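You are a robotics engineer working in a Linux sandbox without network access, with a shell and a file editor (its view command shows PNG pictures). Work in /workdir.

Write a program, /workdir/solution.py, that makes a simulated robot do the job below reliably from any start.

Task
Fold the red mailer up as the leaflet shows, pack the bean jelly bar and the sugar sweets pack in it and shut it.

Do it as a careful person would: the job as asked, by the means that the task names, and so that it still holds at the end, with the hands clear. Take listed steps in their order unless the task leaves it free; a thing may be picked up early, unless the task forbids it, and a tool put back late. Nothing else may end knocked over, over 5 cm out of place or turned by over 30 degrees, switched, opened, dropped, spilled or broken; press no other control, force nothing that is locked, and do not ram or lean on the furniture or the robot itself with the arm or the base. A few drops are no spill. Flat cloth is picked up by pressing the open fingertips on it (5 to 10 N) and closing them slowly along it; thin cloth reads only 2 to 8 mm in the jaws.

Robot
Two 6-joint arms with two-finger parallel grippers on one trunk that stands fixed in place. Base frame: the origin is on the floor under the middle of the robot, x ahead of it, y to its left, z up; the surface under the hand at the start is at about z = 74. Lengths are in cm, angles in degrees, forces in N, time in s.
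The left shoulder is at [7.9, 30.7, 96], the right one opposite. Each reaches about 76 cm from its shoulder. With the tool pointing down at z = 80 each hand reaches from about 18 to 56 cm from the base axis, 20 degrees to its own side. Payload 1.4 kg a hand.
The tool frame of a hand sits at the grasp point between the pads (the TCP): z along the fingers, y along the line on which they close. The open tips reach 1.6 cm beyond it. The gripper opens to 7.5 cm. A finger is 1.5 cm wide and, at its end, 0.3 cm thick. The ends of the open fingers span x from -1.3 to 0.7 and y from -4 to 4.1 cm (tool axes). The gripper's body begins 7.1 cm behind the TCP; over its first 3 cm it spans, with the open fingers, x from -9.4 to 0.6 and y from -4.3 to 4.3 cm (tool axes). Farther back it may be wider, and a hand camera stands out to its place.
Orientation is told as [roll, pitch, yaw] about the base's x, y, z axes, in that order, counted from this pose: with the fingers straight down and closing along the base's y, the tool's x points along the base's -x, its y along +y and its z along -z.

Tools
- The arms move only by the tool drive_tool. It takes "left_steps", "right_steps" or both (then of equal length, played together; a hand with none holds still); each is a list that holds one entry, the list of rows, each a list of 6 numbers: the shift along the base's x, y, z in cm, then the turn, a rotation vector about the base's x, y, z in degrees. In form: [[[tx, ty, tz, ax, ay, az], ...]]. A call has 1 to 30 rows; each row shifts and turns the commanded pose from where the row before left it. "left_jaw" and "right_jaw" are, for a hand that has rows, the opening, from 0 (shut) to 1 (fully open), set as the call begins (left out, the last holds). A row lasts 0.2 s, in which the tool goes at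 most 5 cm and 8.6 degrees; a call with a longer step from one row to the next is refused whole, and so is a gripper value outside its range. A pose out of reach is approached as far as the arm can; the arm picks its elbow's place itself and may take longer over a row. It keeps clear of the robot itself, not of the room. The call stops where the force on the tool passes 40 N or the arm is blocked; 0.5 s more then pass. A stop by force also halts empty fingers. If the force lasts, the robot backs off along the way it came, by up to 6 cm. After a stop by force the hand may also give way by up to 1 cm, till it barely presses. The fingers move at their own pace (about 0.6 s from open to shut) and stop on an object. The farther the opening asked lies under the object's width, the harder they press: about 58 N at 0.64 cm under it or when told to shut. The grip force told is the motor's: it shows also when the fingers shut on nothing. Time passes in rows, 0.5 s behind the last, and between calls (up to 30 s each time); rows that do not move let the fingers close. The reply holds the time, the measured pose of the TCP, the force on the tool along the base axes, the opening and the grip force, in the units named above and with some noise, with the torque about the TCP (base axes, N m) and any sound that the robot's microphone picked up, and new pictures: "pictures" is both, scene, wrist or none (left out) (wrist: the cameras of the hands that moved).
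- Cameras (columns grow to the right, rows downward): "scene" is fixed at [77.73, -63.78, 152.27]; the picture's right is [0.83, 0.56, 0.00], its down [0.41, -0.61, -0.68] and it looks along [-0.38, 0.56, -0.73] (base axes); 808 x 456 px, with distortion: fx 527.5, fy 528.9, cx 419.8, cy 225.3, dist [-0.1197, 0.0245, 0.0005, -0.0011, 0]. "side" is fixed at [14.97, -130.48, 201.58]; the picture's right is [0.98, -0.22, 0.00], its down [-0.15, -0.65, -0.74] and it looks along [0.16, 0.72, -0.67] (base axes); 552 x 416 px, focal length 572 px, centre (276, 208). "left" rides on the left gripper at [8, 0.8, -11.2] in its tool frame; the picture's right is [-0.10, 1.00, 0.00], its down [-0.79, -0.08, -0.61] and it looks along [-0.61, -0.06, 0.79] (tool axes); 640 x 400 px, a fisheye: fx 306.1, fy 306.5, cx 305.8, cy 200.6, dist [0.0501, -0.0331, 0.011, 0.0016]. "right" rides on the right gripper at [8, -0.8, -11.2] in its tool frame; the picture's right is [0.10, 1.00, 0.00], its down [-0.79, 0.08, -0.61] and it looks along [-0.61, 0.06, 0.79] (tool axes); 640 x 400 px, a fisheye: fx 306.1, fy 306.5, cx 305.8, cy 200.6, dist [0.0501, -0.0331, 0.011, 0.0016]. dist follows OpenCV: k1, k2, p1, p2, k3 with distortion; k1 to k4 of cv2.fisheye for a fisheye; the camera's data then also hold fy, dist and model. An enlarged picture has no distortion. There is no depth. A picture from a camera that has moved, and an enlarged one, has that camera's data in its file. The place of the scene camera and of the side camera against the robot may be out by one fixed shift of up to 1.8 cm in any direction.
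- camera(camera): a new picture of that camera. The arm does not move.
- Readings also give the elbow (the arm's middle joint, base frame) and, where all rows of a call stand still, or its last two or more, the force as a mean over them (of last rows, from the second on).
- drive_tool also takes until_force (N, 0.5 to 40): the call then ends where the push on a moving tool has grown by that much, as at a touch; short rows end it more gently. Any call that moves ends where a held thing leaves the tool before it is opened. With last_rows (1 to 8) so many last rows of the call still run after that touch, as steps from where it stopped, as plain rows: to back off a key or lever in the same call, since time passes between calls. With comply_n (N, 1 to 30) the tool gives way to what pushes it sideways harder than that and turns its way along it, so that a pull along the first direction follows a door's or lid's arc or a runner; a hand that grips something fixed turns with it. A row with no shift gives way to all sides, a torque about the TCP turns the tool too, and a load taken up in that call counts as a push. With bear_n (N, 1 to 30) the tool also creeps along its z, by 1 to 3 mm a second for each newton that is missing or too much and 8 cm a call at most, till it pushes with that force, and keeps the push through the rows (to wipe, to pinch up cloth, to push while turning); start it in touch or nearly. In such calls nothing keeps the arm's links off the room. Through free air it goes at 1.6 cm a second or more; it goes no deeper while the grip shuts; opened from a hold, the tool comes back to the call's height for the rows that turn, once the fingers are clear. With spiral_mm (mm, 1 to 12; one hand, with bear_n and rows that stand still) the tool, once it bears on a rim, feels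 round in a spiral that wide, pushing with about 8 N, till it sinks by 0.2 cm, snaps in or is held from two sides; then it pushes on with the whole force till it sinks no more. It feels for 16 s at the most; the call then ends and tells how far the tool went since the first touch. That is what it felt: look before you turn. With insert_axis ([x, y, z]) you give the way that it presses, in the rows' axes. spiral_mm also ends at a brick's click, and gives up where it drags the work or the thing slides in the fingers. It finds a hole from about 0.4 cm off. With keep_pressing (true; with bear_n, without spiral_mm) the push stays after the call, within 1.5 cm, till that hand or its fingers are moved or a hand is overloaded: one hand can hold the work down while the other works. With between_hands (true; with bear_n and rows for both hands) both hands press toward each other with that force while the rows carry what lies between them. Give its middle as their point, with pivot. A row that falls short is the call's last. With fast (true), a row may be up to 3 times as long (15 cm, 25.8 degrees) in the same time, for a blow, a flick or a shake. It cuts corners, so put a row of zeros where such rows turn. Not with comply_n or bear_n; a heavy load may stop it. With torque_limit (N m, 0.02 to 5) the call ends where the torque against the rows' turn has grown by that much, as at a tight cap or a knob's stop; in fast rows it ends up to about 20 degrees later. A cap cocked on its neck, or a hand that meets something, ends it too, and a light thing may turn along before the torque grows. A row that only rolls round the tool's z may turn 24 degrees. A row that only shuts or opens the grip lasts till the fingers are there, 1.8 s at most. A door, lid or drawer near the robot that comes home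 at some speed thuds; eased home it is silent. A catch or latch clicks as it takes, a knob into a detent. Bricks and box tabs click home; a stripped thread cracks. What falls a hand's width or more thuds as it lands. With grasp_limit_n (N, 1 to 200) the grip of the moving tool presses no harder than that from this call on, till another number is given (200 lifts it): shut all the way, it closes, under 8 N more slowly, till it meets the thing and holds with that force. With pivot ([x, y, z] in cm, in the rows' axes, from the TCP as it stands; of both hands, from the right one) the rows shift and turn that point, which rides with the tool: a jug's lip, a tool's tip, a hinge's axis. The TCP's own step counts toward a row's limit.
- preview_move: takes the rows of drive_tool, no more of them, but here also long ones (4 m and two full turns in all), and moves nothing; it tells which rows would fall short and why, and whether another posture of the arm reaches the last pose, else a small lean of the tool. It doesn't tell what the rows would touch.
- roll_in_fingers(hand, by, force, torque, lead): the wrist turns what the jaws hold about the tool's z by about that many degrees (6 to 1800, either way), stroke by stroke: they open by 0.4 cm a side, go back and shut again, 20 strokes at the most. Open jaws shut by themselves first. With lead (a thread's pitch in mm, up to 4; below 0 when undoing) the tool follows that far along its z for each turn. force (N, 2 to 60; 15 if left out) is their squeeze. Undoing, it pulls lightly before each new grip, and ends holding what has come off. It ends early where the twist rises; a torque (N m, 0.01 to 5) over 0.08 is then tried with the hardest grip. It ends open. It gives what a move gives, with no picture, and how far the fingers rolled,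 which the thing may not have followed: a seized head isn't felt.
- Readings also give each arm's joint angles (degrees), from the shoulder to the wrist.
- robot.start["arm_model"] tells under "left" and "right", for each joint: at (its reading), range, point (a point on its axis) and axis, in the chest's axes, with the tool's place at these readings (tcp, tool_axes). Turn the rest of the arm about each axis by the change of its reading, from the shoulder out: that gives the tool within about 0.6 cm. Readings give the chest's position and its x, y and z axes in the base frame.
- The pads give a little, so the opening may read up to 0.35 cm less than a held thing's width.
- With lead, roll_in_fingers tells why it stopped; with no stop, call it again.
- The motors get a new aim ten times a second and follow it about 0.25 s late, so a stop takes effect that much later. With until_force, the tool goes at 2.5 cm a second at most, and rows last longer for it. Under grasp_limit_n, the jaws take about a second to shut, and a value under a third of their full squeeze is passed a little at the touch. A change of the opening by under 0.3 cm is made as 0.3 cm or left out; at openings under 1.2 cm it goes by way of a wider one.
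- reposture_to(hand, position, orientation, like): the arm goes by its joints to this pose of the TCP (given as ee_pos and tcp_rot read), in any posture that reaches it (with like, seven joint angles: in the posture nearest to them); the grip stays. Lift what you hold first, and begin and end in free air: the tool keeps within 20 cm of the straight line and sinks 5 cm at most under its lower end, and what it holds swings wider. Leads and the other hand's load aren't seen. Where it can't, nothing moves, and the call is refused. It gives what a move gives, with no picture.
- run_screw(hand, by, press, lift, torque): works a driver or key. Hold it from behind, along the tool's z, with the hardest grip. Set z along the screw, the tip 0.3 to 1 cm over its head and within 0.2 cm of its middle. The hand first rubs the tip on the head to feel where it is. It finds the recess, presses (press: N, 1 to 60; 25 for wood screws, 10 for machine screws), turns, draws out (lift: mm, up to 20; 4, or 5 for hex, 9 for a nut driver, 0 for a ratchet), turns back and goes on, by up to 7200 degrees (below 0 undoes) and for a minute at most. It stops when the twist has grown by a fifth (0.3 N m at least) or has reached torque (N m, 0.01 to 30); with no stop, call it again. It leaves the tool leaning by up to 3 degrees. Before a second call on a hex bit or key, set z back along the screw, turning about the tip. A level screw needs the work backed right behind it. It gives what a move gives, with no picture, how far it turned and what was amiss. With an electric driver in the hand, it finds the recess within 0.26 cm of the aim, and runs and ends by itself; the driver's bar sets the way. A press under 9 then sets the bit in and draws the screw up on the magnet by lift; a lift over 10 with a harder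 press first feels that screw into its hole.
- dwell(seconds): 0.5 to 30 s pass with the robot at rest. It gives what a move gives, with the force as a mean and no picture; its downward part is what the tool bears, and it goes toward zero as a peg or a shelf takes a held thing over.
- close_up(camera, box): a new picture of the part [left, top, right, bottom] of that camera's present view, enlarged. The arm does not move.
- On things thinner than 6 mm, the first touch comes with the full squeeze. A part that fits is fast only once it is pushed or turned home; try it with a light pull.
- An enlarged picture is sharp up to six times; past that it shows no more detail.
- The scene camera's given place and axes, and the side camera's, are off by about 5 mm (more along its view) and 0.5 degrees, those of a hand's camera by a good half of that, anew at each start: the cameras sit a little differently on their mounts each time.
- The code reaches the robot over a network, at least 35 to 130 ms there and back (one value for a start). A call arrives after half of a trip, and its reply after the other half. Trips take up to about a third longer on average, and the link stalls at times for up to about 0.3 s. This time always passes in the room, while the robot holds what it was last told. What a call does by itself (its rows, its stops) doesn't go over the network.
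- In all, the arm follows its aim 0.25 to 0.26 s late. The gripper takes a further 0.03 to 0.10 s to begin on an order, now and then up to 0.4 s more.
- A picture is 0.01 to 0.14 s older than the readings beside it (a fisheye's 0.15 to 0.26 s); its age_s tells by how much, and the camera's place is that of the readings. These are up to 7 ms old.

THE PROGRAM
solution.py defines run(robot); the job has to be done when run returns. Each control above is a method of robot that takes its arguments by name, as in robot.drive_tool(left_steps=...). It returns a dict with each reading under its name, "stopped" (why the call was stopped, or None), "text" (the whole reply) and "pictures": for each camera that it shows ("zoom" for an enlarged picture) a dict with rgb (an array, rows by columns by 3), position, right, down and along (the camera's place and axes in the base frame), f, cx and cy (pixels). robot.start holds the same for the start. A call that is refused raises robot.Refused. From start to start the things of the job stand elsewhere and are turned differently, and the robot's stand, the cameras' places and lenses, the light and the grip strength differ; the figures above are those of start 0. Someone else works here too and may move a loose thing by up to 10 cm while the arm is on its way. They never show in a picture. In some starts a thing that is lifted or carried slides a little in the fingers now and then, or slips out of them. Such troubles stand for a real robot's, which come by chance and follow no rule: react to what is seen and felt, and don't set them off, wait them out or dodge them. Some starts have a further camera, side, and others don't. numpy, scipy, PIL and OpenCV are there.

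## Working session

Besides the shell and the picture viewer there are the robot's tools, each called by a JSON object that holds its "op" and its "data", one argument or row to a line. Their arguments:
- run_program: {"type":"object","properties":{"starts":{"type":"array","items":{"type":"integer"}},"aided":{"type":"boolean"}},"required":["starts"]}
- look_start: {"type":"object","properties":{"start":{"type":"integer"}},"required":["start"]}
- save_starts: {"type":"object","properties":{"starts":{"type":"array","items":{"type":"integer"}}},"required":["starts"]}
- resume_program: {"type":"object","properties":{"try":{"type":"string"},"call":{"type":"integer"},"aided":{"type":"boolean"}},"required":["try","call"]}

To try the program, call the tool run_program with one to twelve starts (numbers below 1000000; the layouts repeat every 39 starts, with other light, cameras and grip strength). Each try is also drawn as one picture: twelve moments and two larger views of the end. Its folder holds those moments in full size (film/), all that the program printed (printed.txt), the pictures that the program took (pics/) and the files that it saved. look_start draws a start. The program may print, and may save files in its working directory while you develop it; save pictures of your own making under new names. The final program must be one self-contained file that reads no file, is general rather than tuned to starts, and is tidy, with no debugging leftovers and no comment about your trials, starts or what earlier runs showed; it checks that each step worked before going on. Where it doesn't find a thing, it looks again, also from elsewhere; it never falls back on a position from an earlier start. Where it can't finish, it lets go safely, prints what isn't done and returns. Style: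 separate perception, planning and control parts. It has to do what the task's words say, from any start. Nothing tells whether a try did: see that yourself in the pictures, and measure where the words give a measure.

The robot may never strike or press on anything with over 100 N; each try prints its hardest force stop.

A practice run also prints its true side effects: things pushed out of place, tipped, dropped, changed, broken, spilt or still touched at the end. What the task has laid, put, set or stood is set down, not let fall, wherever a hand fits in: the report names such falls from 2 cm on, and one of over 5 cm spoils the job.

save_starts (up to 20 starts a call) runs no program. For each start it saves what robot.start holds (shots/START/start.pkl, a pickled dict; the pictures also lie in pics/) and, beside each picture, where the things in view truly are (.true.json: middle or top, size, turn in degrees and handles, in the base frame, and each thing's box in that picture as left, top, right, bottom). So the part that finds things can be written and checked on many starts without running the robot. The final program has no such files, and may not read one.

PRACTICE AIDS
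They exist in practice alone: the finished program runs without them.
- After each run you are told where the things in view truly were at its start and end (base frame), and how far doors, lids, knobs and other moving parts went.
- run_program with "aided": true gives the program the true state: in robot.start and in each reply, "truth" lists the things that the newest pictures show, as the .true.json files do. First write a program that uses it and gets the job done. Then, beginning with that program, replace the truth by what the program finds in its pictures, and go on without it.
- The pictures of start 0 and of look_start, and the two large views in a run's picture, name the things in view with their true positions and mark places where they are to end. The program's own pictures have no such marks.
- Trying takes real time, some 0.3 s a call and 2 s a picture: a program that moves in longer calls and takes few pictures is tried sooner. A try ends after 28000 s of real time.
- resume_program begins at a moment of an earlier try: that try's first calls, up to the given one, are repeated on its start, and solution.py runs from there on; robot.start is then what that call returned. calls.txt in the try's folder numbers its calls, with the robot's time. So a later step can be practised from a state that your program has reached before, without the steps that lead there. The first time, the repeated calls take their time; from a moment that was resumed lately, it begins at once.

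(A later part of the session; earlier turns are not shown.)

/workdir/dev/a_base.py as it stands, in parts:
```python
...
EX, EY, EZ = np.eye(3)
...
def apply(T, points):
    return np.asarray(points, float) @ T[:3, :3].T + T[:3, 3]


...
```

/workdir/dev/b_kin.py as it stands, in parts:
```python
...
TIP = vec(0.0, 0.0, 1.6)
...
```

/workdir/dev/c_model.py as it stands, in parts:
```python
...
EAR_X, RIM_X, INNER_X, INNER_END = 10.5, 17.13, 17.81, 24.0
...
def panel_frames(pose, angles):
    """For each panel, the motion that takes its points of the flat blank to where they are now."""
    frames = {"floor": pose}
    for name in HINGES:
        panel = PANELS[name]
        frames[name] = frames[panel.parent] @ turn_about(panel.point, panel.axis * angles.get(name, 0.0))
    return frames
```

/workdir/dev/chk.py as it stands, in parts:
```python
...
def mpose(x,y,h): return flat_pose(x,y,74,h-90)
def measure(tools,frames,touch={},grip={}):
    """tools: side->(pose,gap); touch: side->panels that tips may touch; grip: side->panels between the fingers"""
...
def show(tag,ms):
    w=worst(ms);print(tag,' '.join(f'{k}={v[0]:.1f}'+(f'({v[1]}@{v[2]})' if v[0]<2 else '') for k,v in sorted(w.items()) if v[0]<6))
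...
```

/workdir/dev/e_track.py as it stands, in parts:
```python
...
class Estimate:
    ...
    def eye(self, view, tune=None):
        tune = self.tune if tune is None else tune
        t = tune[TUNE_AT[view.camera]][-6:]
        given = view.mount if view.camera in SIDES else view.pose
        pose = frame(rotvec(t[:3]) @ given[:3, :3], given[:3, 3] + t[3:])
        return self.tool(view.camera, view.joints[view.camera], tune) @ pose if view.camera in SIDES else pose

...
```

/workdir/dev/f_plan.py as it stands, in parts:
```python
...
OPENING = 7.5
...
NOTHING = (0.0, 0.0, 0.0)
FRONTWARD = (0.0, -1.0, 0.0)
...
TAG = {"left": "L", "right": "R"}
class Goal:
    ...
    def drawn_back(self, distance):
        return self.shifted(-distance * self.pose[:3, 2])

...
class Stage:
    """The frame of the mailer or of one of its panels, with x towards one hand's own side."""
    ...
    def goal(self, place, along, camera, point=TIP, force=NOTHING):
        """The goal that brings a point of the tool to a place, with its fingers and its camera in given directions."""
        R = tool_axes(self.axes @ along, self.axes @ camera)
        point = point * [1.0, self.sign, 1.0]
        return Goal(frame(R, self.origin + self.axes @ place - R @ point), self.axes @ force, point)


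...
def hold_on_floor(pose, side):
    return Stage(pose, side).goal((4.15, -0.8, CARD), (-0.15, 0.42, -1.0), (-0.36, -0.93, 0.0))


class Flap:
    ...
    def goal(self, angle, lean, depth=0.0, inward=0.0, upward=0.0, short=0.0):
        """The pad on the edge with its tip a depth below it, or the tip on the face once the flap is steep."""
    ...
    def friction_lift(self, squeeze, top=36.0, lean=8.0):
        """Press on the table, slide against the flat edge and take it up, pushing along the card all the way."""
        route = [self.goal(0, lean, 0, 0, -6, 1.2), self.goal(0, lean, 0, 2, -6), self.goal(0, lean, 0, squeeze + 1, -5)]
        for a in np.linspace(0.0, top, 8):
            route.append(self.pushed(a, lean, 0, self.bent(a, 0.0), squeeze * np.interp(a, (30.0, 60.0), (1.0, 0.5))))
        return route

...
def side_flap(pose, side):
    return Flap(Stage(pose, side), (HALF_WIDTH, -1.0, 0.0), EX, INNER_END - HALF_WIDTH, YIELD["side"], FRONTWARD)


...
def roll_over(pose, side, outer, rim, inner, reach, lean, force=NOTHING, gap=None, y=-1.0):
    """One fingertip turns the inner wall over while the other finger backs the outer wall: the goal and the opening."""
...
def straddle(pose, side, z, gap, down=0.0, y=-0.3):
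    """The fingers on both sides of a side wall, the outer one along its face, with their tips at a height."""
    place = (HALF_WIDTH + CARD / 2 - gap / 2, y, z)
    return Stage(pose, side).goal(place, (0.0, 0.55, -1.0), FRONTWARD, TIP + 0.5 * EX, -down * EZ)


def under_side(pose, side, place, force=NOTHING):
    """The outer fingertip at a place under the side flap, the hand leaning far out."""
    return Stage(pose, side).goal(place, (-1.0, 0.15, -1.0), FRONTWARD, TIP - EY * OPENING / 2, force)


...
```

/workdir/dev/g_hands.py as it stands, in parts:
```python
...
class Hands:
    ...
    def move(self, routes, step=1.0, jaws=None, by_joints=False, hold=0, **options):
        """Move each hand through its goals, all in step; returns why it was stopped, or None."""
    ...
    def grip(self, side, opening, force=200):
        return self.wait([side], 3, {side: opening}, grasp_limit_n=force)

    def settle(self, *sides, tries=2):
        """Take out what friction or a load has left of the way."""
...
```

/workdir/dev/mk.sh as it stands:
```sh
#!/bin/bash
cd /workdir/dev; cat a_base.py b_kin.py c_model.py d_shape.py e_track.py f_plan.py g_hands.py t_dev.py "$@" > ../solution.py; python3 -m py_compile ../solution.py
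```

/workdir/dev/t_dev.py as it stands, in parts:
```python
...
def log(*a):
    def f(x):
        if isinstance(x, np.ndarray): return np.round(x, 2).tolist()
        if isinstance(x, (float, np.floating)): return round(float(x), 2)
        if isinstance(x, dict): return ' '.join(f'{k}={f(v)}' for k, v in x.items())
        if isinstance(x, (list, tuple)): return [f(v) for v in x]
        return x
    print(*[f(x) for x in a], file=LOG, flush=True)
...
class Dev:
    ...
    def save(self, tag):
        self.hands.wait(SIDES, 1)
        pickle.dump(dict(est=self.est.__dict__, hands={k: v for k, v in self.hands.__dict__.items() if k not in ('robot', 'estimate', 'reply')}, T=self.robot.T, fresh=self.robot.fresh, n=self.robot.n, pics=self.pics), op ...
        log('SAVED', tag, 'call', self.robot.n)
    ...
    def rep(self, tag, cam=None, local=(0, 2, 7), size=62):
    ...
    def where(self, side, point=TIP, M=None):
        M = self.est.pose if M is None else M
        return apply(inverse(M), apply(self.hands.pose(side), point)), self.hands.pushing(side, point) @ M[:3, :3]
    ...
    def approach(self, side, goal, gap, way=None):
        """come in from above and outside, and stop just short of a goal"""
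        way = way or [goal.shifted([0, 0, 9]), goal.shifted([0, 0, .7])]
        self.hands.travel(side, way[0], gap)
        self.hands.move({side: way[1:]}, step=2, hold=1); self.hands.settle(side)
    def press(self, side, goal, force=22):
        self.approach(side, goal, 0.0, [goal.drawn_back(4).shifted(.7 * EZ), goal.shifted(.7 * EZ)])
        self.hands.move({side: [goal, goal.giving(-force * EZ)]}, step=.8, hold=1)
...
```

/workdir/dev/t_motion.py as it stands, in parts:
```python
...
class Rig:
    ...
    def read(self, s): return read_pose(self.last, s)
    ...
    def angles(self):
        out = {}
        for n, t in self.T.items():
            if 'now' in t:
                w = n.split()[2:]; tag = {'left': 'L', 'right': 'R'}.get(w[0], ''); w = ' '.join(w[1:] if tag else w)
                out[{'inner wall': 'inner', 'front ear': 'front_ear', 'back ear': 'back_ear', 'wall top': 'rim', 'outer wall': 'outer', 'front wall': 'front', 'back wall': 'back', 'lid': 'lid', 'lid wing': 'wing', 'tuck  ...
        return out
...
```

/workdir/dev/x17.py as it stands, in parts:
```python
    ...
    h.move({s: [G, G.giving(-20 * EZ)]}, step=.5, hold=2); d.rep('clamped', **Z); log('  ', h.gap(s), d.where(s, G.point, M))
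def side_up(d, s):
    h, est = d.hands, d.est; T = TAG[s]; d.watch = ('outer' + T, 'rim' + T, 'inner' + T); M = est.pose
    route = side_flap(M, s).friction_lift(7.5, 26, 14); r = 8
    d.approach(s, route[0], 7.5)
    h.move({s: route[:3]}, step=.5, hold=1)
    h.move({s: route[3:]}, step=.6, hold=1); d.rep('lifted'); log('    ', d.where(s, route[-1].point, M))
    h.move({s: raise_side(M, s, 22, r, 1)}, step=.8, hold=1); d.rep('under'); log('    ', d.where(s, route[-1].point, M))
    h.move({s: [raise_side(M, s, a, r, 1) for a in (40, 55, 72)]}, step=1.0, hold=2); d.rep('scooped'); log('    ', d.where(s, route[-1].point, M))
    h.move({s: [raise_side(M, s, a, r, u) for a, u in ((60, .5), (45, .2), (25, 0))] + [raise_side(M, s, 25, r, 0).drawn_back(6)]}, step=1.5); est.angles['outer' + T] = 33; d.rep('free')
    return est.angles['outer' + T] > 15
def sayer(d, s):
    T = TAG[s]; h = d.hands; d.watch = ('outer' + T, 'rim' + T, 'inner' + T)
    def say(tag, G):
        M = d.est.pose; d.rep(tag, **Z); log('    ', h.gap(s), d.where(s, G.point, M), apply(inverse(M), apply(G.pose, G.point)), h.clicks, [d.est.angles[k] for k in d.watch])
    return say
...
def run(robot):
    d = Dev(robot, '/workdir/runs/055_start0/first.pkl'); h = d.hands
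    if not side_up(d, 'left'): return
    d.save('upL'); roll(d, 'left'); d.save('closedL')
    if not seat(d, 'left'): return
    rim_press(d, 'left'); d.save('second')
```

{"op": "resume_program", "data": {
  "try": "055_start0",
  "call": 328,
  "aided": true
}}

```text
start 0: the program ran to its end; ended at 731 s after 26 calls; force stops 0; side effects: gift right side is still touched; gift right inner is still touched; gift left inner is still touched; picture: runs/057_start0/film.png
truly, at the start (base frame, cm): red mailer middle [33.7, -12.4, 74.1], turned -80.0 degrees; bean jelly bar middle [48.9, 19.3, 74.9], turned 72.0 degrees; red mailer inside top [34.1, -12.3, 74.3], turned -80.0 degrees; sugar sweets pack middle [55.3, -33.0, 74.9], turned 94.0 degrees; red mailer right inner wall middle [37.3, -33.0, 74.1], turned to 0.0 degrees (shut 90.0, open 0.0); red mailer right front ear middle [26.5, -27.4, 74.1], turned to -0.0 degrees (shut 90.0, open 0.0); red mailer right wall top middle [36.7, -29.6, 74.1], turned to 0.0 degrees (shut 90.0, open 0.0); red mailer right outer wall middle [36.1, -26.2, 74.1], turned to 0.0 degrees (shut 90.0, open 0.0); red mailer left inner wall middle [30.0, 8.2, 74.1], turned to 0.0 degrees (shut 90.0, open 0.0); red mailer left wall top middle [30.6, 4.8, 74.1], turned to 0.0 degrees (shut 90.0, open 0.0); red mailer right back ear middle [45.5, -24.0, 74.1], turned to 0.0 degrees (shut 90.0, open 0.0); red mailer left outer wall middle [31.2, 1.4, 74.1], turned to 0.0 degrees (shut 90.0, open 0.0); red mailer left back ear middle [40.9, 2.5, 74.1], turned to 0.0 degrees (shut 90.0, open 0.0); red mailer front wall middle [24.0, -14.1, 74.1], turned to 0.0 degrees (shut 90.0, open 0.0)
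truly, at the end (base frame, cm): red mailer middle [40.0, -0.9, 74.2], turned -88.0 degrees; bean jelly bar middle [51.7, 27.9, 74.9], turned 86.0 degrees; red mailer inside top [40.4, -0.9, 74.3], turned -88.0 degrees; sugar sweets pack middle [55.3, -33.0, 74.9], turned 94.0 degrees; red mailer right outer wall middle [40.4, -11.7, 77.3], turned to 89.8 degrees (shut 90.0, open 0.0); red mailer right inner wall middle [40.4, -11.1, 77.3], turned to 86.8 degrees (shut 90.0, open 0.0); red mailer right wall top middle [40.4, -11.4, 80.4], turned to 93.7 degrees (shut 90.0, open 0.0); red mailer right front ear middle [36.6, -11.5, 77.3], turned to 89.6 degrees (shut 90.0, open 0.0); red mailer right back ear middle [44.2, -11.2, 77.3], turned to 89.6 degrees (shut 90.0, open 0.0); red mailer left inner wall middle [39.4, 14.6, 78.7], turned to 12.8 degrees (shut 90.0, open 0.0); red mailer left front ear middle [35.7, 10.1, 77.3], turned to 77.0 degrees (shut 90.0, open 0.0); red mailer left lid wing middle [45.7, 11.4, 87.1], turned to -0.1 degrees (shut 90.0, open 0.0); red mailer left back ear middle [43.4, 10.5, 77.3], turned to 75.8 degrees (shut 90.0, open 0.0); red mailer left wall top middle [39.3, 16.1, 75.6], turned to 93.6 degrees (shut 90.0, open 0.0); red mailer left outer wall middle [39.5, 13.1, 74.7], turned to 10.1 degrees (shut 90.0, open 0.0); red mailer right lid wing middle [46.6, -12.7, 87.0], turned to 1.3 degrees (shut 90.0, open 0.0)
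truly, parts that move: red mailer right inner wall turns from 90 (shut) to 0 (open) degrees: 0 at the start, 0 to 87.6 on the way, 86.8 at the end; red mailer right front ear turns from 90 (shut) to 0 (open) degrees: -0 at the start, -0 to 90 on the way, 89.6 at the end; red mailer right wall top turns from 90 (shut) to 0 (open) degrees: 0 at the start, 0 to 93.7 on the way, 93.7 at the end; red mailer right outer wall turns from 90 (shut) to 0 (open) degrees: 0 at the start, 0 to 90.4 on the way, 89.8 at the end; red mailer left inner wall turns from 90 (shut) to 0 (open) degrees: 0 at the start, 0 to 15.1 on the way, 12.8 at the end; red mailer left wall top turns from 90 (shut) to 0 (open) degrees: 0 at the start, 0 to 93.6 on the way, 93.6 at the end; red mailer right back ear turns from 90 (shut) to 0 (open) degrees: 0 at the start, 0 to 90 on the way, 89.6 at the end; red mailer left outer wall turns from 90 (shut) to 0 (open) degrees: 0 at the start, -0.2 to 10.1 on the way, 10.1 at the end
```

```bash
cd /workdir; cat $(ls -d runs/*|tail -1)/log.txt
```

```text
[335] lifted: [40.0, -0.9, 74.0, 2.1, 0.0] front=87.2 back=86.6 lid=9.4 front_earR=90.0 back_earR=90.0 outerR=90.4 rimR=93.7 innerR=86.8 front_earL=77.0 back_earL=75.8 outerL=10.0 rimL=12.9 innerL=12.3
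     [[-22.28, -0.75, 5.49], [7.05, -0.25, -4.92]]
[337] under: [40.0, -0.9, 74.0, 2.2, 0.0] outerL=1.8 rimL=50.8 innerL=15.1
     [[-19.88, -0.78, 6.41], [3.8, 1.18, -2.72]]
[342] scooped (unseen ['outerL', 'rimL', 'innerL']): [40.0, -0.9, 74.0, 2.2, 0.0] 
     [[-11.6, -0.65, 11.13], [1.51, 0.4, -1.92]]
[347] free (unseen ['outerL']): [40.0, -0.9, 74.0, 2.2, 0.0] outerL=33 rimL=23.6 innerL=0.7
SAVED upL call 348
[354] raised: [40.0, -0.9, 74.0, 2.2, 0.0] outerL=10.0 rimL=93.6 innerL=12.8
     7.51 [[-9.09, -0.38, 10.92], [1.55, -0.17, 0.35]] [-9.04, -1.0, 10.8] 1 [10.0, 93.6, 12.8]
```

```bash
cd /workdir; python3 - <<'E'
p='dev/f_plan.py';s=open(p).read()
s=s[:s.index('def under_side')]+'''def under_side(pose, side, x, z, force=NOTHING):
    """The outer fingertip at a place under the side flap, the hand leaning far out."""
    return Stage(pose, side).goal((x, -1.0, z), (-1.15, 0.15, -1.0), FRONTWARD, TIP - EY * OPENING / 2, force)


def raise_side(pose, side, outer, load):
    flap = panel_frames(np.eye(4), {"outerR": outer, "rimR": 28.0})
    x, _, z = apply(flap["innerR"], (INNER_X + 1.4, 0.0, 0.0))
    return under_side(pose, side, x, z, 2.8 * load * flap["outerR"][:3, 2])
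'''
open(p,'w').write(s)
p='dev/x17.py';s=open(p).read()
a=s.index('def side_up');b=s.index('def sayer')
s=s[:a]+'''def side_up(d, s):
    h, est = d.hands, d.est; T = TAG[s]; d.watch = ('outer' + T, 'rim' + T, 'inner' + T); M = est.pose
    route = side_flap(M, s).friction_lift(7.5, 26, 14); P = route[-1].point
    d.approach(s, route[0], 7.5)
    h.move({s: route[:3]}, step=.5, hold=1)
    h.move({s: route[3:] + [under_side(M, s, 20.2, 6.0, (-2.5, 0, 1))]}, step=.6, hold=1); d.rep('lifted'); log('    ', d.where(s, P, M))
    h.move({s: [under_side(M, s, *p) for p in ((23, 4.3), (24.8, 1.8), (23.5, .7))]}, step=1, hold=1); h.settle(s); d.rep('free'); log('    ', d.where(s, P, M))
    h.move({s: under_side(M, s, 19.2, .7, (-2, 0, 0))}, step=.8, hold=1); d.rep('under'); log('    ', d.where(s, P, M))
    h.move({s: [raise_side(M, s, a, 1) for a in (10, 25, 40, 55, 72)]}, step=.8, hold=2); d.rep('scooped'); log('    ', d.where(s, P, M))
    h.move({s: [raise_side(M, s, a, u) for a, u in ((60, .5), (45, .2), (22, 0))] + [raise_side(M, s, 22, 0).drawn_back(9)]}, step=1.5); est.angles['outer' + T] = 33; d.rep('free')
    return est.angles['outer' + T] > 15
'''+s[b:]
s=s.replace("""first.pkl'); h = d.hands
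""","""first.pkl'); h = d.hands; M = d.est.pose; s = 'right'
    h.move({s: straddle(M, s, 2.5, .9)}); h.grip(s, 3); h.move({s: straddle(M, s, 9, .9)}, step=2); d.press(s, hold_on_floor(M, s)); d.rep('held'); d.save('held')
""")
open(p,'w').write(s)
E
cat > tmp/p11.py <<'E'
exec(open('/workdir/dev/chk.py').read())
M=mpose(40,-.8,2);s='left';base=dict(front=88,back=88,lid=7,front_earL=77,back_earL=76,front_earR=90,back_earR=90,outerR=90,rimR=90,innerR=90)
H={'right':(hold_on_floor(M,'right').pose,0)};t={s:['innerL'],'right':['floor']}
show('under',[measure({s:(under_side(M,s,*p).pose,7.5),**H},panel_frames(M,{**base,'rimL':35}),t) for p in ((23.5,.7),(19.2,.7))])
show('raise',[measure({s:(raise_side(M,s,a,1).pose,7.5),**H},panel_frames(M,{**base,'outerL':a,'rimL':28}),t) for a in (12,25,40,55,72)])
for rim,inner,lean,gap in ((45,12,15,7.5),(65,14,5,7.5),(85,15,0,5.5),(95,20,0,3.5)):
    G,g=roll_over(M,s,90,rim,inner,2.6,lean,gap=gap)
    show((rim,inner),[measure({s:(G.pose,g),**H},panel_frames(M,{**base,'outerL':90,'rimL':rim,'innerL':inner,'front_earL':90,'back_earL':90}),t,{s:['outerL','rimL','innerL','front_earL','back_earL']})])
show('deep',[measure({s:(straddle(M,s,.55,3.3).pose,3.3),**H},panel_frames(M,{**base,'outerL':90,'rimL':95,'innerL':60,'front_earL':90,'back_earL':90}),{s:['floor'],'right':['floor']},{s:['outerL','rimL','innerL','front_earL','back_earL']})])
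E
python3 tmp/p11.py; dev/mk.sh x17.py
```

```text
under lcard=-0.2(innerL:6@1) lslack=4.9 ltable=3.7 rcard=1.0(innerR:26@0) rtable=5.9
raise hands=5.0 lcard=-0.8(innerL:3@0) lslack=5.0 rcard=1.0(innerR:26@0) rtable=5.9
(45, 12) hands=4.9 lcard=1.7(lid:25@0) lslack=5.5 rcard=1.0(innerR:26@0) rtable=5.9
(65, 14) hands=4.3 lcard=1.7(lid:25@0) rcard=1.0(innerR:26@0) rtable=5.9
(85, 15) hands=3.7 lcard=1.8(lid:25@0) rcard=1.0(innerR:26@0) rtable=5.9
(95, 20) hands=3.1 lcard=1.8(lid:25@0) ltrunk=5.7 rcard=1.0(innerR:26@0) rtable=5.9
deep hands=2.4 lcard=1.6(lid:25@0) ltrunk=5.8 rcard=1.0(innerR:26@0) rtable=5.9
```

{"op": "resume_program", "data": {
  "try": "055_start0",
  "call": 328,
  "aided": true
}}

```text
start 0: the program ran to its end; ended at 755 s after 40 calls; force stops 0; side effects: gift is still touched; picture: runs/058_start0/film.png
truly, at the start (base frame, cm): red mailer middle [33.7, -12.4, 74.1], turned -80.0 degrees; bean jelly bar middle [48.9, 19.3, 74.9], turned 72.0 degrees; red mailer inside top [34.1, -12.3, 74.3], turned -80.0 degrees; sugar sweets pack middle [55.3, -33.0, 74.9], turned 94.0 degrees; red mailer right inner wall middle [37.3, -33.0, 74.1], turned to 0.0 degrees (shut 90.0, open 0.0); red mailer right front ear middle [26.5, -27.4, 74.1], turned to -0.0 degrees (shut 90.0, open 0.0); red mailer right wall top middle [36.7, -29.6, 74.1], turned to 0.0 degrees (shut 90.0, open 0.0); red mailer right outer wall middle [36.1, -26.2, 74.1], turned to 0.0 degrees (shut 90.0, open 0.0); red mailer left inner wall middle [30.0, 8.2, 74.1], turned to 0.0 degrees (shut 90.0, open 0.0); red mailer left wall top middle [30.6, 4.8, 74.1], turned to 0.0 degrees (shut 90.0, open 0.0); red mailer right back ear middle [45.5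, -24.0, 74.1], turned to 0.0 degrees (shut 90.0, open 0.0); red mailer left outer wall middle [31.2, 1.4, 74.1], turned to 0.0 degrees (shut 90.0, open 0.0); red mailer left back ear middle [40.9, 2.5, 74.1], turned to 0.0 degrees (shut 90.0, open 0.0); red mailer front wall middle [24.0, -14.1, 74.1], turned to 0.0 degrees (shut 90.0, open 0.0)
truly, at the end (base frame, cm): red mailer middle [40.5, -1.1, 74.1], turned -90.0 degrees; bean jelly bar middle [51.7, 27.9, 74.9], turned 86.0 degrees; red mailer inside top [40.9, -1.1, 74.3], turned -90.0 degrees; sugar sweets pack middle [55.3, -33.0, 74.9], turned 94.0 degrees; red mailer right inner wall middle [40.4, -11.2, 77.3], turned to 87.8 degrees (shut 90.0, open 0.0); red mailer right outer wall middle [40.4, -12.0, 77.3], turned to 89.6 degrees (shut 90.0, open 0.0); red mailer front wall middle [33.7, -1.1, 77.3], turned to 87.8 degrees (shut 90.0, open 0.0); red mailer right wall top middle [40.4, -11.6, 80.4], turned to 91.6 degrees (shut 90.0, open 0.0); red mailer left front ear middle [36.7, 10.1, 77.3], turned to 77.0 degrees (shut 90.0, open 0.0); red mailer right back ear middle [44.2, -11.6, 77.3], turned to 89.6 degrees (shut 90.0, open 0.0); red mailer left lid wing middle [46.5, 10.9, 87.1], turned to 1.0 degrees (shut 90.0, open 0.0); red mailer back wall middle [47.2, -1.1, 77.3], turned to 88.5 degrees (shut 90.0, open 0.0); red mailer left back ear middle [44.3, 10.1, 77.3], turned to 75.8 degrees (shut 90.0, open 0.0); red mailer left outer wall middle [40.5, 12.9, 74.2], turned to 0.0 degrees (shut 90.0, open 0.0); red mailer left wall top middle [40.5, 16.4, 74.2], turned to -0.0 degrees (shut 90.0, open 0.0); red mailer left inner wall middle [40.5, 19.8, 74.2], turned to 0.0 degrees (shut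 90.0, open 0.0)
truly, parts that move: red mailer right inner wall turns from 90 (shut) to 0 (open) degrees: 0 at the start, 0 to 87.8 on the way, 87.8 at the end; red mailer right front ear turns from 90 (shut) to 0 (open) degrees: -0 at the start, -0 to 89.6 on the way, 89.6 at the end; red mailer right wall top turns from 90 (shut) to 0 (open) degrees: 0 at the start, 0 to 92.9 on the way, 91.6 at the end; red mailer right outer wall turns from 90 (shut) to 0 (open) degrees: 0 at the start, 0 to 89.8 on the way, 89.6 at the end; red mailer left inner wall turns from 90 (shut) to 0 (open) degrees: 0 at the start, 0 to 0.2 on the way, 0 at the end; red mailer left wall top turns from 90 (shut) to 0 (open) degrees: 0 at the start, 0 to 0 on the way, -0 at the end; red mailer right back ear turns from 90 (shut) to 0 (open) degrees: 0 at the start, 0 to 89.6 on the way, 89.6 at the end; red mailer left outer wall turns from 90 (shut) to 0 (open) degrees: 0 at the start, 0 to 0.2 on the way, 0 at the end
```

```bash
cd /workdir; cat $(ls -d runs/*|tail -1)/log.txt
```

```text
[337] held: [40.0, -0.9, 74.0, 2.3, 0.0] front=87.6 back=87.3 lid=9.4 front_earR=89.6 back_earR=89.6 outerR=89.5 rimR=91.6 innerR=87.7 front_earL=77.0 back_earL=75.8
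SAVED held call 338
[345] lifted: [40.4, -1.1, 74.0, -0.2, 0.0] 
     [[-19.11, -0.68, 6.67], [0.26, 0.03, -0.36]]
[349] free: [40.4, -1.1, 74.0, -0.2, 0.0] 
     [[-23.5, -1.16, 0.36], [-0.52, -0.24, 0.84]]
[351] under: [40.4, -1.1, 74.0, -0.2, 0.0] 
     [[-18.61, -0.68, 1.03], [1.09, 0.43, -0.55]]
[356] scooped (unseen ['innerL']): [40.5, -1.1, 74.0, -0.1, 0.0] 
     [[-11.39, -0.75, 9.01], [0.34, 0.14, -0.52]]
[361] free (unseen ['outerL']): [40.4, -1.1, 74.0, -0.1, 0.0] outerL=33
SAVED upL call 362
[368] raised: [40.4, -1.1, 74.0, -0.1, 0.0] outerL=0.0
     7.51 [[-10.67, -0.85, 11.7], [1.47, 1.12, -1.18]] [-11.04, -1.0, 11.37] 1 [0.0, -0.0, 0.0]
```

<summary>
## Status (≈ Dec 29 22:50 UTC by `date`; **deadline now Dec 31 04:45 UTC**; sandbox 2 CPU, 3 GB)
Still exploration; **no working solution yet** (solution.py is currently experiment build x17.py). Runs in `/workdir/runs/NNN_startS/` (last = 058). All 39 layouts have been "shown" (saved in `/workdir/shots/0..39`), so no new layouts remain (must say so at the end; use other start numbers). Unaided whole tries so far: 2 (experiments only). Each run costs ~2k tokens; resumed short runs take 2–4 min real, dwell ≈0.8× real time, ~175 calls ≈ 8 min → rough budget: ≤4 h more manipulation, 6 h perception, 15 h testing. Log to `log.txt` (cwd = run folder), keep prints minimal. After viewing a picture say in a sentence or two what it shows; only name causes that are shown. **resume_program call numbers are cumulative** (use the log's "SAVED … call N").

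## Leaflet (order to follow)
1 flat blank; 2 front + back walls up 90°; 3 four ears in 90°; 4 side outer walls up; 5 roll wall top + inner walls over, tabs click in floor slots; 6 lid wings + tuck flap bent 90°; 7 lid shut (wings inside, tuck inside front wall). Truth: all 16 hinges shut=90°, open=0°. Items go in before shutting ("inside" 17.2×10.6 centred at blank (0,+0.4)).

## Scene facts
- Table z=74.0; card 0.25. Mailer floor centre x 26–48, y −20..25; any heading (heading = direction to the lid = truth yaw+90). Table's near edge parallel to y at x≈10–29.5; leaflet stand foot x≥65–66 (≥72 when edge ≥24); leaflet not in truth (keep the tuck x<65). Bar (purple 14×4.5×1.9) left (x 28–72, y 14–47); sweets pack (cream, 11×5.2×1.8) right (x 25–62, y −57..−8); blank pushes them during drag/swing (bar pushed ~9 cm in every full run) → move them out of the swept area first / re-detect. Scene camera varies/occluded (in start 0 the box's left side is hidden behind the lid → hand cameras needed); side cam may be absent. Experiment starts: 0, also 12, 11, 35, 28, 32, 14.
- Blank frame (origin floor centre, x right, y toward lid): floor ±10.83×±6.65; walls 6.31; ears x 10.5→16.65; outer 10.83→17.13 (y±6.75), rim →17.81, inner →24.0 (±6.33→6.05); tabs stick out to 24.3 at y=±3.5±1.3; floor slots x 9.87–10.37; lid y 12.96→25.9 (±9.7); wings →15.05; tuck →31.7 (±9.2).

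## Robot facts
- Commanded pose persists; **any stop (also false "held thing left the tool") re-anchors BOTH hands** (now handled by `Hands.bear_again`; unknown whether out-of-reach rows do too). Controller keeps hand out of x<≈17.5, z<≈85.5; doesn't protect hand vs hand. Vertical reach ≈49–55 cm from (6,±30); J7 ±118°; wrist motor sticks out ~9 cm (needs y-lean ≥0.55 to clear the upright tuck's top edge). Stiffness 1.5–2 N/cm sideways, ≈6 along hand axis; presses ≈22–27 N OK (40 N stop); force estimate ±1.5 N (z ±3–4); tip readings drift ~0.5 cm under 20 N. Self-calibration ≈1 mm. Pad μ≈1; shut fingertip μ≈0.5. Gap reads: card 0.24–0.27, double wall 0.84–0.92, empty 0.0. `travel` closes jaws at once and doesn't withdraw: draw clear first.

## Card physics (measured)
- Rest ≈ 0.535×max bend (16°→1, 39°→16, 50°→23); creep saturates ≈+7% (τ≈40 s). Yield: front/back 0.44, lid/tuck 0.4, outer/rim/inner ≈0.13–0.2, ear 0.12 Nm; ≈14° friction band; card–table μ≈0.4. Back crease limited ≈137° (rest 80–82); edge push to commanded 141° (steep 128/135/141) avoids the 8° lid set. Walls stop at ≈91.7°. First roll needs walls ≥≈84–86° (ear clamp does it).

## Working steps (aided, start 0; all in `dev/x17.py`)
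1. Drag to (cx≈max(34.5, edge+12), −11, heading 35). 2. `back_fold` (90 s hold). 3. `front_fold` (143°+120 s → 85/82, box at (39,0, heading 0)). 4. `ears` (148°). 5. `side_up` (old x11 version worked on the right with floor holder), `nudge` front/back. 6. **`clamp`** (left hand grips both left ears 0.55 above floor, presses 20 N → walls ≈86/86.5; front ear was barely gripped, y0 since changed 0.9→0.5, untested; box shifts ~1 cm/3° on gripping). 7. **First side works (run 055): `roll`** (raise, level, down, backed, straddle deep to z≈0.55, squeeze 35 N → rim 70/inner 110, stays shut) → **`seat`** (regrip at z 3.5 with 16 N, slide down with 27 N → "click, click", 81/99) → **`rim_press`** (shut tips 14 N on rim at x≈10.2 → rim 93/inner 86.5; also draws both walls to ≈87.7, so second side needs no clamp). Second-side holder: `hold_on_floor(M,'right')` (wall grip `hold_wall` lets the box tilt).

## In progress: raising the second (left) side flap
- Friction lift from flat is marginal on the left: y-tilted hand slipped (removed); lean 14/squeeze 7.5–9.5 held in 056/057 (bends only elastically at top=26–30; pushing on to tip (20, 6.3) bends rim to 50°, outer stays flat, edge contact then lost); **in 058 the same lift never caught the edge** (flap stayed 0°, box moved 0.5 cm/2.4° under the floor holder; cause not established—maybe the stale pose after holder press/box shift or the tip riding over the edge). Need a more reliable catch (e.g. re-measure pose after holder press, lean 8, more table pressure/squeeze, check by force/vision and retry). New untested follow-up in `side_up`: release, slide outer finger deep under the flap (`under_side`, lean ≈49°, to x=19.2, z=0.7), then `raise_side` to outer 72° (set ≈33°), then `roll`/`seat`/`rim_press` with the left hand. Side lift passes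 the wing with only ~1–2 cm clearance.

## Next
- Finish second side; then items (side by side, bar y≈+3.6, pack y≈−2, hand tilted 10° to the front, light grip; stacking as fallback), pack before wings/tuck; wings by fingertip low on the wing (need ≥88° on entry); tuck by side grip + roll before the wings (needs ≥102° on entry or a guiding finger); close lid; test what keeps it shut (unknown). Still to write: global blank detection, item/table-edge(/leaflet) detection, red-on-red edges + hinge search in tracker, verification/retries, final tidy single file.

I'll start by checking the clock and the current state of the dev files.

```bash
cd /workdir; ls; ls dev; wc -l dev/*.py; ls runs | tail -5
```

```text
__pycache__
dev
pics
runs
shots
solution.py
start0
tmp
a_base.py
b_kin.py
c_model.py
cam.py
chk.py
d_shape.py
e1.py
e10.py
e2.py
e3.py
e4.py
e5.py
e6.py
e7.py
e8.py
e9.py
e_track.py
f_plan.py
g_hands.py
lib.py
mk.sh
mont.py
t_dev.py
t_flat.py
t_motion.py
x1.py
x10.py
x11.py
x12.py
x13.py
x14.py
x15.py
x16.py
x17.py
x2.py
x2b.py
x3.py
x4.py
x5.py
x6.py
x7.py
x8.py
x9.py
   151 dev/a_base.py
    81 dev/b_kin.py
    67 dev/c_model.py
    22 dev/cam.py
    36 dev/chk.py
   100 dev/d_shape.py
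    19 dev/e1.py
    31 dev/e10.py
    22 dev/e2.py
    32 dev/e3.py
    28 dev/e4.py
    26 dev/e5.py
    14 dev/e6.py
    30 dev/e7.py
    32 dev/e8.py
    28 dev/e9.py
   232 dev/e_track.py
   312 dev/f_plan.py
   152 dev/g_hands.py
    22 dev/lib.py
    12 dev/mont.py
   146 dev/t_dev.py
    59 dev/t_flat.py
   110 dev/t_motion.py
    64 dev/x1.py
    95 dev/x10.py
    97 dev/x11.py
   107 dev/x12.py
   106 dev/x13.py
   106 dev/x14.py
   117 dev/x15.py
   116 dev/x16.py
   144 dev/x17.py
    36 dev/x2.py
    36 dev/x2b.py
    14 dev/x3.py
    20 dev/x4.py
    47 dev/x5.py
    20 dev/x6.py
    32 dev/x7.py
    20 dev/x8.py
    48 dev/x9.py
  2989 total
054_start0
055_start0
056_start0
057_start0
058_start0
```

```bash
cd /workdir/dev; cat a_base.py b_kin.py c_model.py
```

```text
import numpy as np
import cv2
from scipy.spatial.transform import Rotation

# ----------------------------------------------------------------------------
# Geometry helpers
# ----------------------------------------------------------------------------
EX, EY, EZ = np.eye(3)
TOOL_DOWN = np.diag([-1.0, 1.0, -1.0])
SIDES = ("left", "right")


def vec(*values):
    return np.array(values, float)


def unit(v):
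    v = np.asarray(v, float)
    return v / max(np.linalg.norm(v), 1e-12)


def cosd(a):
    return np.cos(np.radians(a))


def sind(a):
    return np.sin(np.radians(a))


def wrap(a):
    return (a + 180.0) % 360.0 - 180.0


def heading(v):
    return float(np.degrees(np.arctan2(v[1], v[0])))


def rotvec(v):
    """Rotation matrix of a rotation vector in degrees."""
    return cv2.Rodrigues(np.radians(np.asarray(v, float)))[0]


def turn_of(R):
    """Rotation vector in degrees of a rotation matrix."""
    return Rotation.from_matrix(R).as_rotvec(degrees=True)


def frame(R=None, p=None):
    T = np.eye(4)
    if R is not None:
        T[:3, :3] = R
    if p is not None:
        T[:3, 3] = p
    return T


def inverse(T):
    return frame(T[:3, :3].T, -T[:3, :3].T @ T[:3, 3])


def apply(T, points):
    return np.asarray(points, float) @ T[:3, :3].T + T[:3, 3]


def turn_about(point, turn):
    """Rigid motion that turns about an axis through a point."""
    R = rotvec(turn)
    return frame(R, point - R @ point)


def flat_pose(x, y, z, yaw):
    return frame(rotvec(EZ * yaw), (x, y, z))


def tool_axes(along, across):
    """Tool orientation with the fingers along one direction and x as near as can be to another."""
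    z = unit(along)
    x = unit(across - z * np.dot(across, z))
    return np.column_stack([x, np.cross(z, x), z])


def blend(A, B, s):
    """The pose a share s of the way from A to B."""
    R = rotvec(turn_of(B[:3, :3] @ A[:3, :3].T) * s) @ A[:3, :3]
    return frame(R, A[:3, 3] + (B[:3, 3] - A[:3, 3]) * s)


def read_pose(reply, side):
    R = Rotation.from_euler("xyz", reply[side + "_tcp_rot"], degrees=True).as_matrix()
    return frame(R @ TOOL_DOWN, reply[side + "_ee_pos"])


# ----------------------------------------------------------------------------
# Cameras
# ----------------------------------------------------------------------------
class Picture:
    """A picture with its lens and its pose (columns: right, down, along)."""

    def __init__(self, data):
        self.rgb = np.ascontiguousarray(data["rgb"])
        self.height, self.width = self.rgb.shape[:2]
        R = np.column_stack([data["right"], data["down"], data["along"]])
        u, _, vt = np.linalg.svd(R)
        self.pose = frame(u @ vt, data["position"])
        self.focal = vec(data["f"], data.get("fy", data["f"]))
        self.centre = vec(data["cx"], data["cy"])
        self.model = data.get("model")
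        self.dist = np.asarray(data.get("dist", np.zeros(5)), float)

    def pixels(self, local):
        """Pixels of points given in the camera's own axes."""
        x, y, z = local[..., 0], local[..., 1], local[..., 2]
        k = self.dist
        if self.model == "fisheye":
            r = np.hypot(x, y) + 1e-9
            t = np.minimum(np.arctan2(r, z), 1.6)
            t2 = t * t
            s = t * (1 + t2 * (k[0] + t2 * (k[1] + t2 * (k[2] + t2 * k[3])))) / r
            a, b = x * s, y * s
        else:
            z = np.maximum(z, 1e-3)
            a, b = x / z, y / z
            r2 = np.minimum(a * a + b * b, 1.5)
            s = 1 + r2 * (k[0] + r2 * (k[1] + r2 * k[4]))
            a, b = (a * s + 2 * k[2] * a * b + k[3] * (r2 + 2 * a * a),
                    b * s + k[2] * (r2 + 2 * b * b) + 2 * k[3] * a * b)
        return np.stack([a, b], -1) * self.focal + self.centre

    def project(self, points, pose=None):
        return self.pixels(apply(inverse(self.pose if pose is None else pose), points))

    def rays(self, pixels):
        """Unit rays of pixels, in the camera's own axes."""
        q = (np.asarray(pixels, float).reshape(-1, 2) - self.centre) / self.focal
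        k = self.dist
        if self.model == "fisheye":
            r = np.linalg.norm(q, axis=1) + 1e-9
            t = r.copy()
            for _ in range(8):
                t2 = t * t
                t = r / (1 + t2 * (k[0] + t2 * (k[1] + t2 * (k[2] + t2 * k[3]))))
            return np.column_stack([q * (np.sin(t) / r)[:, None], np.cos(t)])
        flat = cv2.undistortPoints(q.reshape(-1, 1, 2), np.eye(3), k).reshape(-1, 2)
        d = np.column_stack([flat, np.ones(len(flat))])
        return d / np.linalg.norm(d, axis=1)[:, None]

    def on_level(self, pixels, z):
        """Where the rays of pixels meet the level plane at height z."""
        d = self.rays(pixels) @ self.pose[:3, :3].T
        eye = self.pose[:3, 3]
        return eye + d * ((z - eye[2]) / np.minimum(d[:, 2], -1e-3))[:, None]


# ----------------------------------------------------------------------------
# The arms: kinematics and shape
# ----------------------------------------------------------------------------
MIRROR = {"left": 1.0, "right": -1.0}
ARM_ROOT = {"left": vec(6.0, 30.0, 96.0), "right": vec(6.0, -30.0, 96.0)}
SHOULDER_OUT, UPPER_ARM, FOREARM, FOREARM_BEND = 2.0, 26.4, 25.22, 13.76
WRIST_LINK, HAND_LENGTH, HAND_CRANK = 7.4, 16.63, 4.4
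JOINT_RANGE = np.array([[-148, 173], [-88, 118], [2, 175], [-88, 88], [2, 178], [-118, 118]], float)


def read_joints(reply, side):
    return np.delete(np.array(reply[side + "_joint angles"], float), 2)


def forward(side, q):
    """Tool pose and the points shoulder, elbow, end of forearm and wrist for six joint angles."""
    s = MIRROR[side]
    out = vec(cosd(q[0]), -s * sind(q[0]), 0.0)
    across = np.cross(EZ, out)

    def leaning(angle):
        return sind(angle) * out + cosd(angle) * EZ

    shoulder = ARM_ROOT[side] + SHOULDER_OUT * out
    elbow = shoulder + UPPER_ARM * leaning(q[1])
    knuckle = elbow + FOREARM * leaning(q[1] + q[2] - FOREARM_BEND)
    pitch = q[1] + q[2] + q[3]
    wrist = knuckle + WRIST_LINK * leaning(pitch)
    z = cosd(q[4] - 90) * leaning(pitch) + s * sind(q[4] - 90) * across
    x = rotvec(-s * q[5] * z) @ leaning(pitch + 90)
    tool = frame(np.column_stack([x, np.cross(z, x), z]), wrist + HAND_LENGTH * z + HAND_CRANK * x)
    return tool, np.array([shoulder, elbow, knuckle, wrist])


def backward(side, tool):
    """Joint angles for a tool pose, and how many degrees they stay inside their ranges (below 0: out of reach)."""
    s = MIRROR[side]
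    x, z = tool[:3, 0], tool[:3, 2]
    w = tool[:3, 3] - HAND_LENGTH * z - HAND_CRANK * x - ARM_ROOT[side]
    azimuth = np.arctan2(w[1], w[0])
    out = vec(np.cos(azimuth), np.sin(azimuth), 0.0)
    across = vec(-out[1], out[0], 0.0)
    pitch = np.arctan2(z @ out, z[2]) % (2 * np.pi)
    swing = np.degrees(np.arcsin(np.clip(s * (z @ across), -1, 1)))
    r = np.hypot(w[0], w[1]) - SHOULDER_OUT - WRIST_LINK * np.sin(pitch)
    h = w[2] - WRIST_LINK * np.cos(pitch)
    span = np.hypot(r, h)
    c = (span ** 2 - UPPER_ARM ** 2 - FOREARM ** 2) / (2 * UPPER_ARM * FOREARM)
    bend = np.arccos(np.clip(c, -1, 1))
    lean = np.arctan2(r, h) - np.arctan2(FOREARM * np.sin(bend), UPPER_ARM + FOREARM * np.cos(bend))
    back = np.cos(pitch) * out - np.sin(pitch) * EZ
    roll = np.degrees(np.arctan2(-s * (x @ np.cross(z, back)), x @ back))
    q2, q3 = np.degrees(lean), np.degrees(bend) + FOREARM_BEND
    q = vec(-s * np.degrees(azimuth), q2, q3, np.degrees(pitch) - q2 - q3, 90 + swing, roll)
    slack = min(np.min(q - JOINT_RANGE[:, 0]), np.min(JOINT_RANGE[:, 1] - q),
                5.0 * (UPPER_ARM + FOREARM - 0.3 - span))
    return q, float(slack)


def jacobian(side, q):
    """Shift (cm) and turn (radians) of the tool for each radian of each joint."""
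    tool = forward(side, q)[0]
    columns = []
    for step in np.eye(6) * 0.01:
        moved = forward(side, q + step)[0]
        spin = moved[:3, :3] @ tool[:3, :3].T
        columns.append(np.r_[moved[:3, 3] - tool[:3, 3], spin[2, 1], spin[0, 2], spin[1, 0]])
    return np.array(columns).T / np.radians(0.01)


JOINT_STIFFNESS = vec(80.0, 80.0, 80.0, 10.0, 10.0, 10.0)
TIP = vec(0.0, 0.0, 1.6)


def joint_lead(side, q, force, point=TIP, moment=(0.0, 0.0, 0.0)):
    """Degrees by which the aim of the soft joints must lead for a point of the tool to give a force and a moment."""
    arm = forward(side, q)[0][:3, :3] @ point
    torque = jacobian(side, q).T @ np.r_[force, np.cross(arm, force) + moment] / 100.0
    return np.degrees(torque / JOINT_STIFFNESS)


# ----------------------------------------------------------------------------
# The mailer. Its frame: origin under the middle of the floor panel, x to its
# right, y to its back (the lid), z up. Outlines are those of the flat blank.
# ----------------------------------------------------------------------------
CARD = 0.25
HALF_WIDTH, HALF_DEPTH, WALL = 10.83, 6.65, 6.31
EAR_X, RIM_X, INNER_X, INNER_END = 10.5, 17.13, 17.81, 24.0
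LID_Y, TUCK_Y, TUCK_END, WING_X = 12.96, 25.9, 31.7, 9.7


class Panel:
    def __init__(self, name, parent, point, axis, outline):
        self.name, self.parent = name, parent
        self.point = vec(point[0], point[1], CARD / 2)
        self.axis = vec(axis[0], axis[1], 0.0)
        outline = np.array(outline, float)
        following = np.roll(outline, -1, 0)
        if np.sum(outline[:, 0] * following[:, 1] - outline[:, 1] * following[:, 0]) < 0:
            outline = outline[::-1]
        self.outline = outline


def build_panels():
    def both(half):
        return half + [(-x, y) for x, y in half[::-1]]

    front = [(EAR_X, -HALF_DEPTH), (EAR_X, -LID_Y), (1.05, -LID_Y), (0.95, -12.4), (0.5, -11.98)]
    tuck = [(9.2, TUCK_Y), (9.2, 29.8), (9.0, 30.55), (8.5, 31.15), (7.85, 31.55), (7.1, TUCK_END)]
    panels = [
        Panel("floor", None, (0, 0), (1, 0), both([(HALF_WIDTH, -HALF_DEPTH), (HALF_WIDTH, HALF_DEPTH)])),
        Panel("front", "floor", (0, -HALF_DEPTH), (-1, 0), both(front)),
        Panel("back", "floor", (0, HALF_DEPTH), (1, 0), both([(EAR_X, HALF_DEPTH), (EAR_X, LID_Y)])),
        Panel("lid", "back", (0, LID_Y), (1, 0), both([(WING_X, LID_Y), (WING_X, TUCK_Y)])),
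        Panel("tuck", "lid", (0, TUCK_Y), (1, 0), both(tuck)),
    ]
    ear = [(EAR_X, 6.95), (16.3, 6.95), (16.65, 7.4), (16.65, 11.15), (14.2, 12.5), (EAR_X, 12.75)]
    wing = [(WING_X, 13.15), (11.3, 13.8), (12.45, 14.75), (13.45, 15.95), (14.6, 17.85), (15.05, 18.9),
            (15.05, 23.45), (WING_X, 25.35)]

    def strip(x0, y0, x1, y1):
        return [(x0, -y0), (x1, -y1), (x1, y1), (x0, y0)]

    for s, tag in ((1, "R"), (-1, "L")):
        for name, parent, hinge, outline in (
                ("front_ear", "front", EAR_X, [(x, -y) for x, y in ear]),
                ("back_ear", "back", EAR_X, ear),
                ("outer", "floor", HALF_WIDTH, strip(HALF_WIDTH, 6.75, RIM_X, 6.75)),
                ("rim", "outer" + tag, RIM_X, strip(RIM_X, 6.35, INNER_X, 6.33)),
                ("inner", "rim" + tag, INNER_X, strip(INNER_X, 6.33, INNER_END, 6.05)),
                ("wing", "lid", WING_X, wing)):
            panels.append(Panel(name + tag, parent, (s * hinge, 0), (0, -s), [(s * x, y) for x, y in outline]))
    return {panel.name: panel for panel in panels}


PANELS = build_panels()
HINGES = [name for name in PANELS if name != "floor"]


def panel_frames(pose, angles):
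    """For each panel, the motion that takes its points of the flat blank to where they are now."""
    frames = {"floor": pose}
    for name in HINGES:
        panel = PANELS[name]
        frames[name] = frames[panel.parent] @ turn_about(panel.point, panel.axis * angles.get(name, 0.0))
    return frames
```

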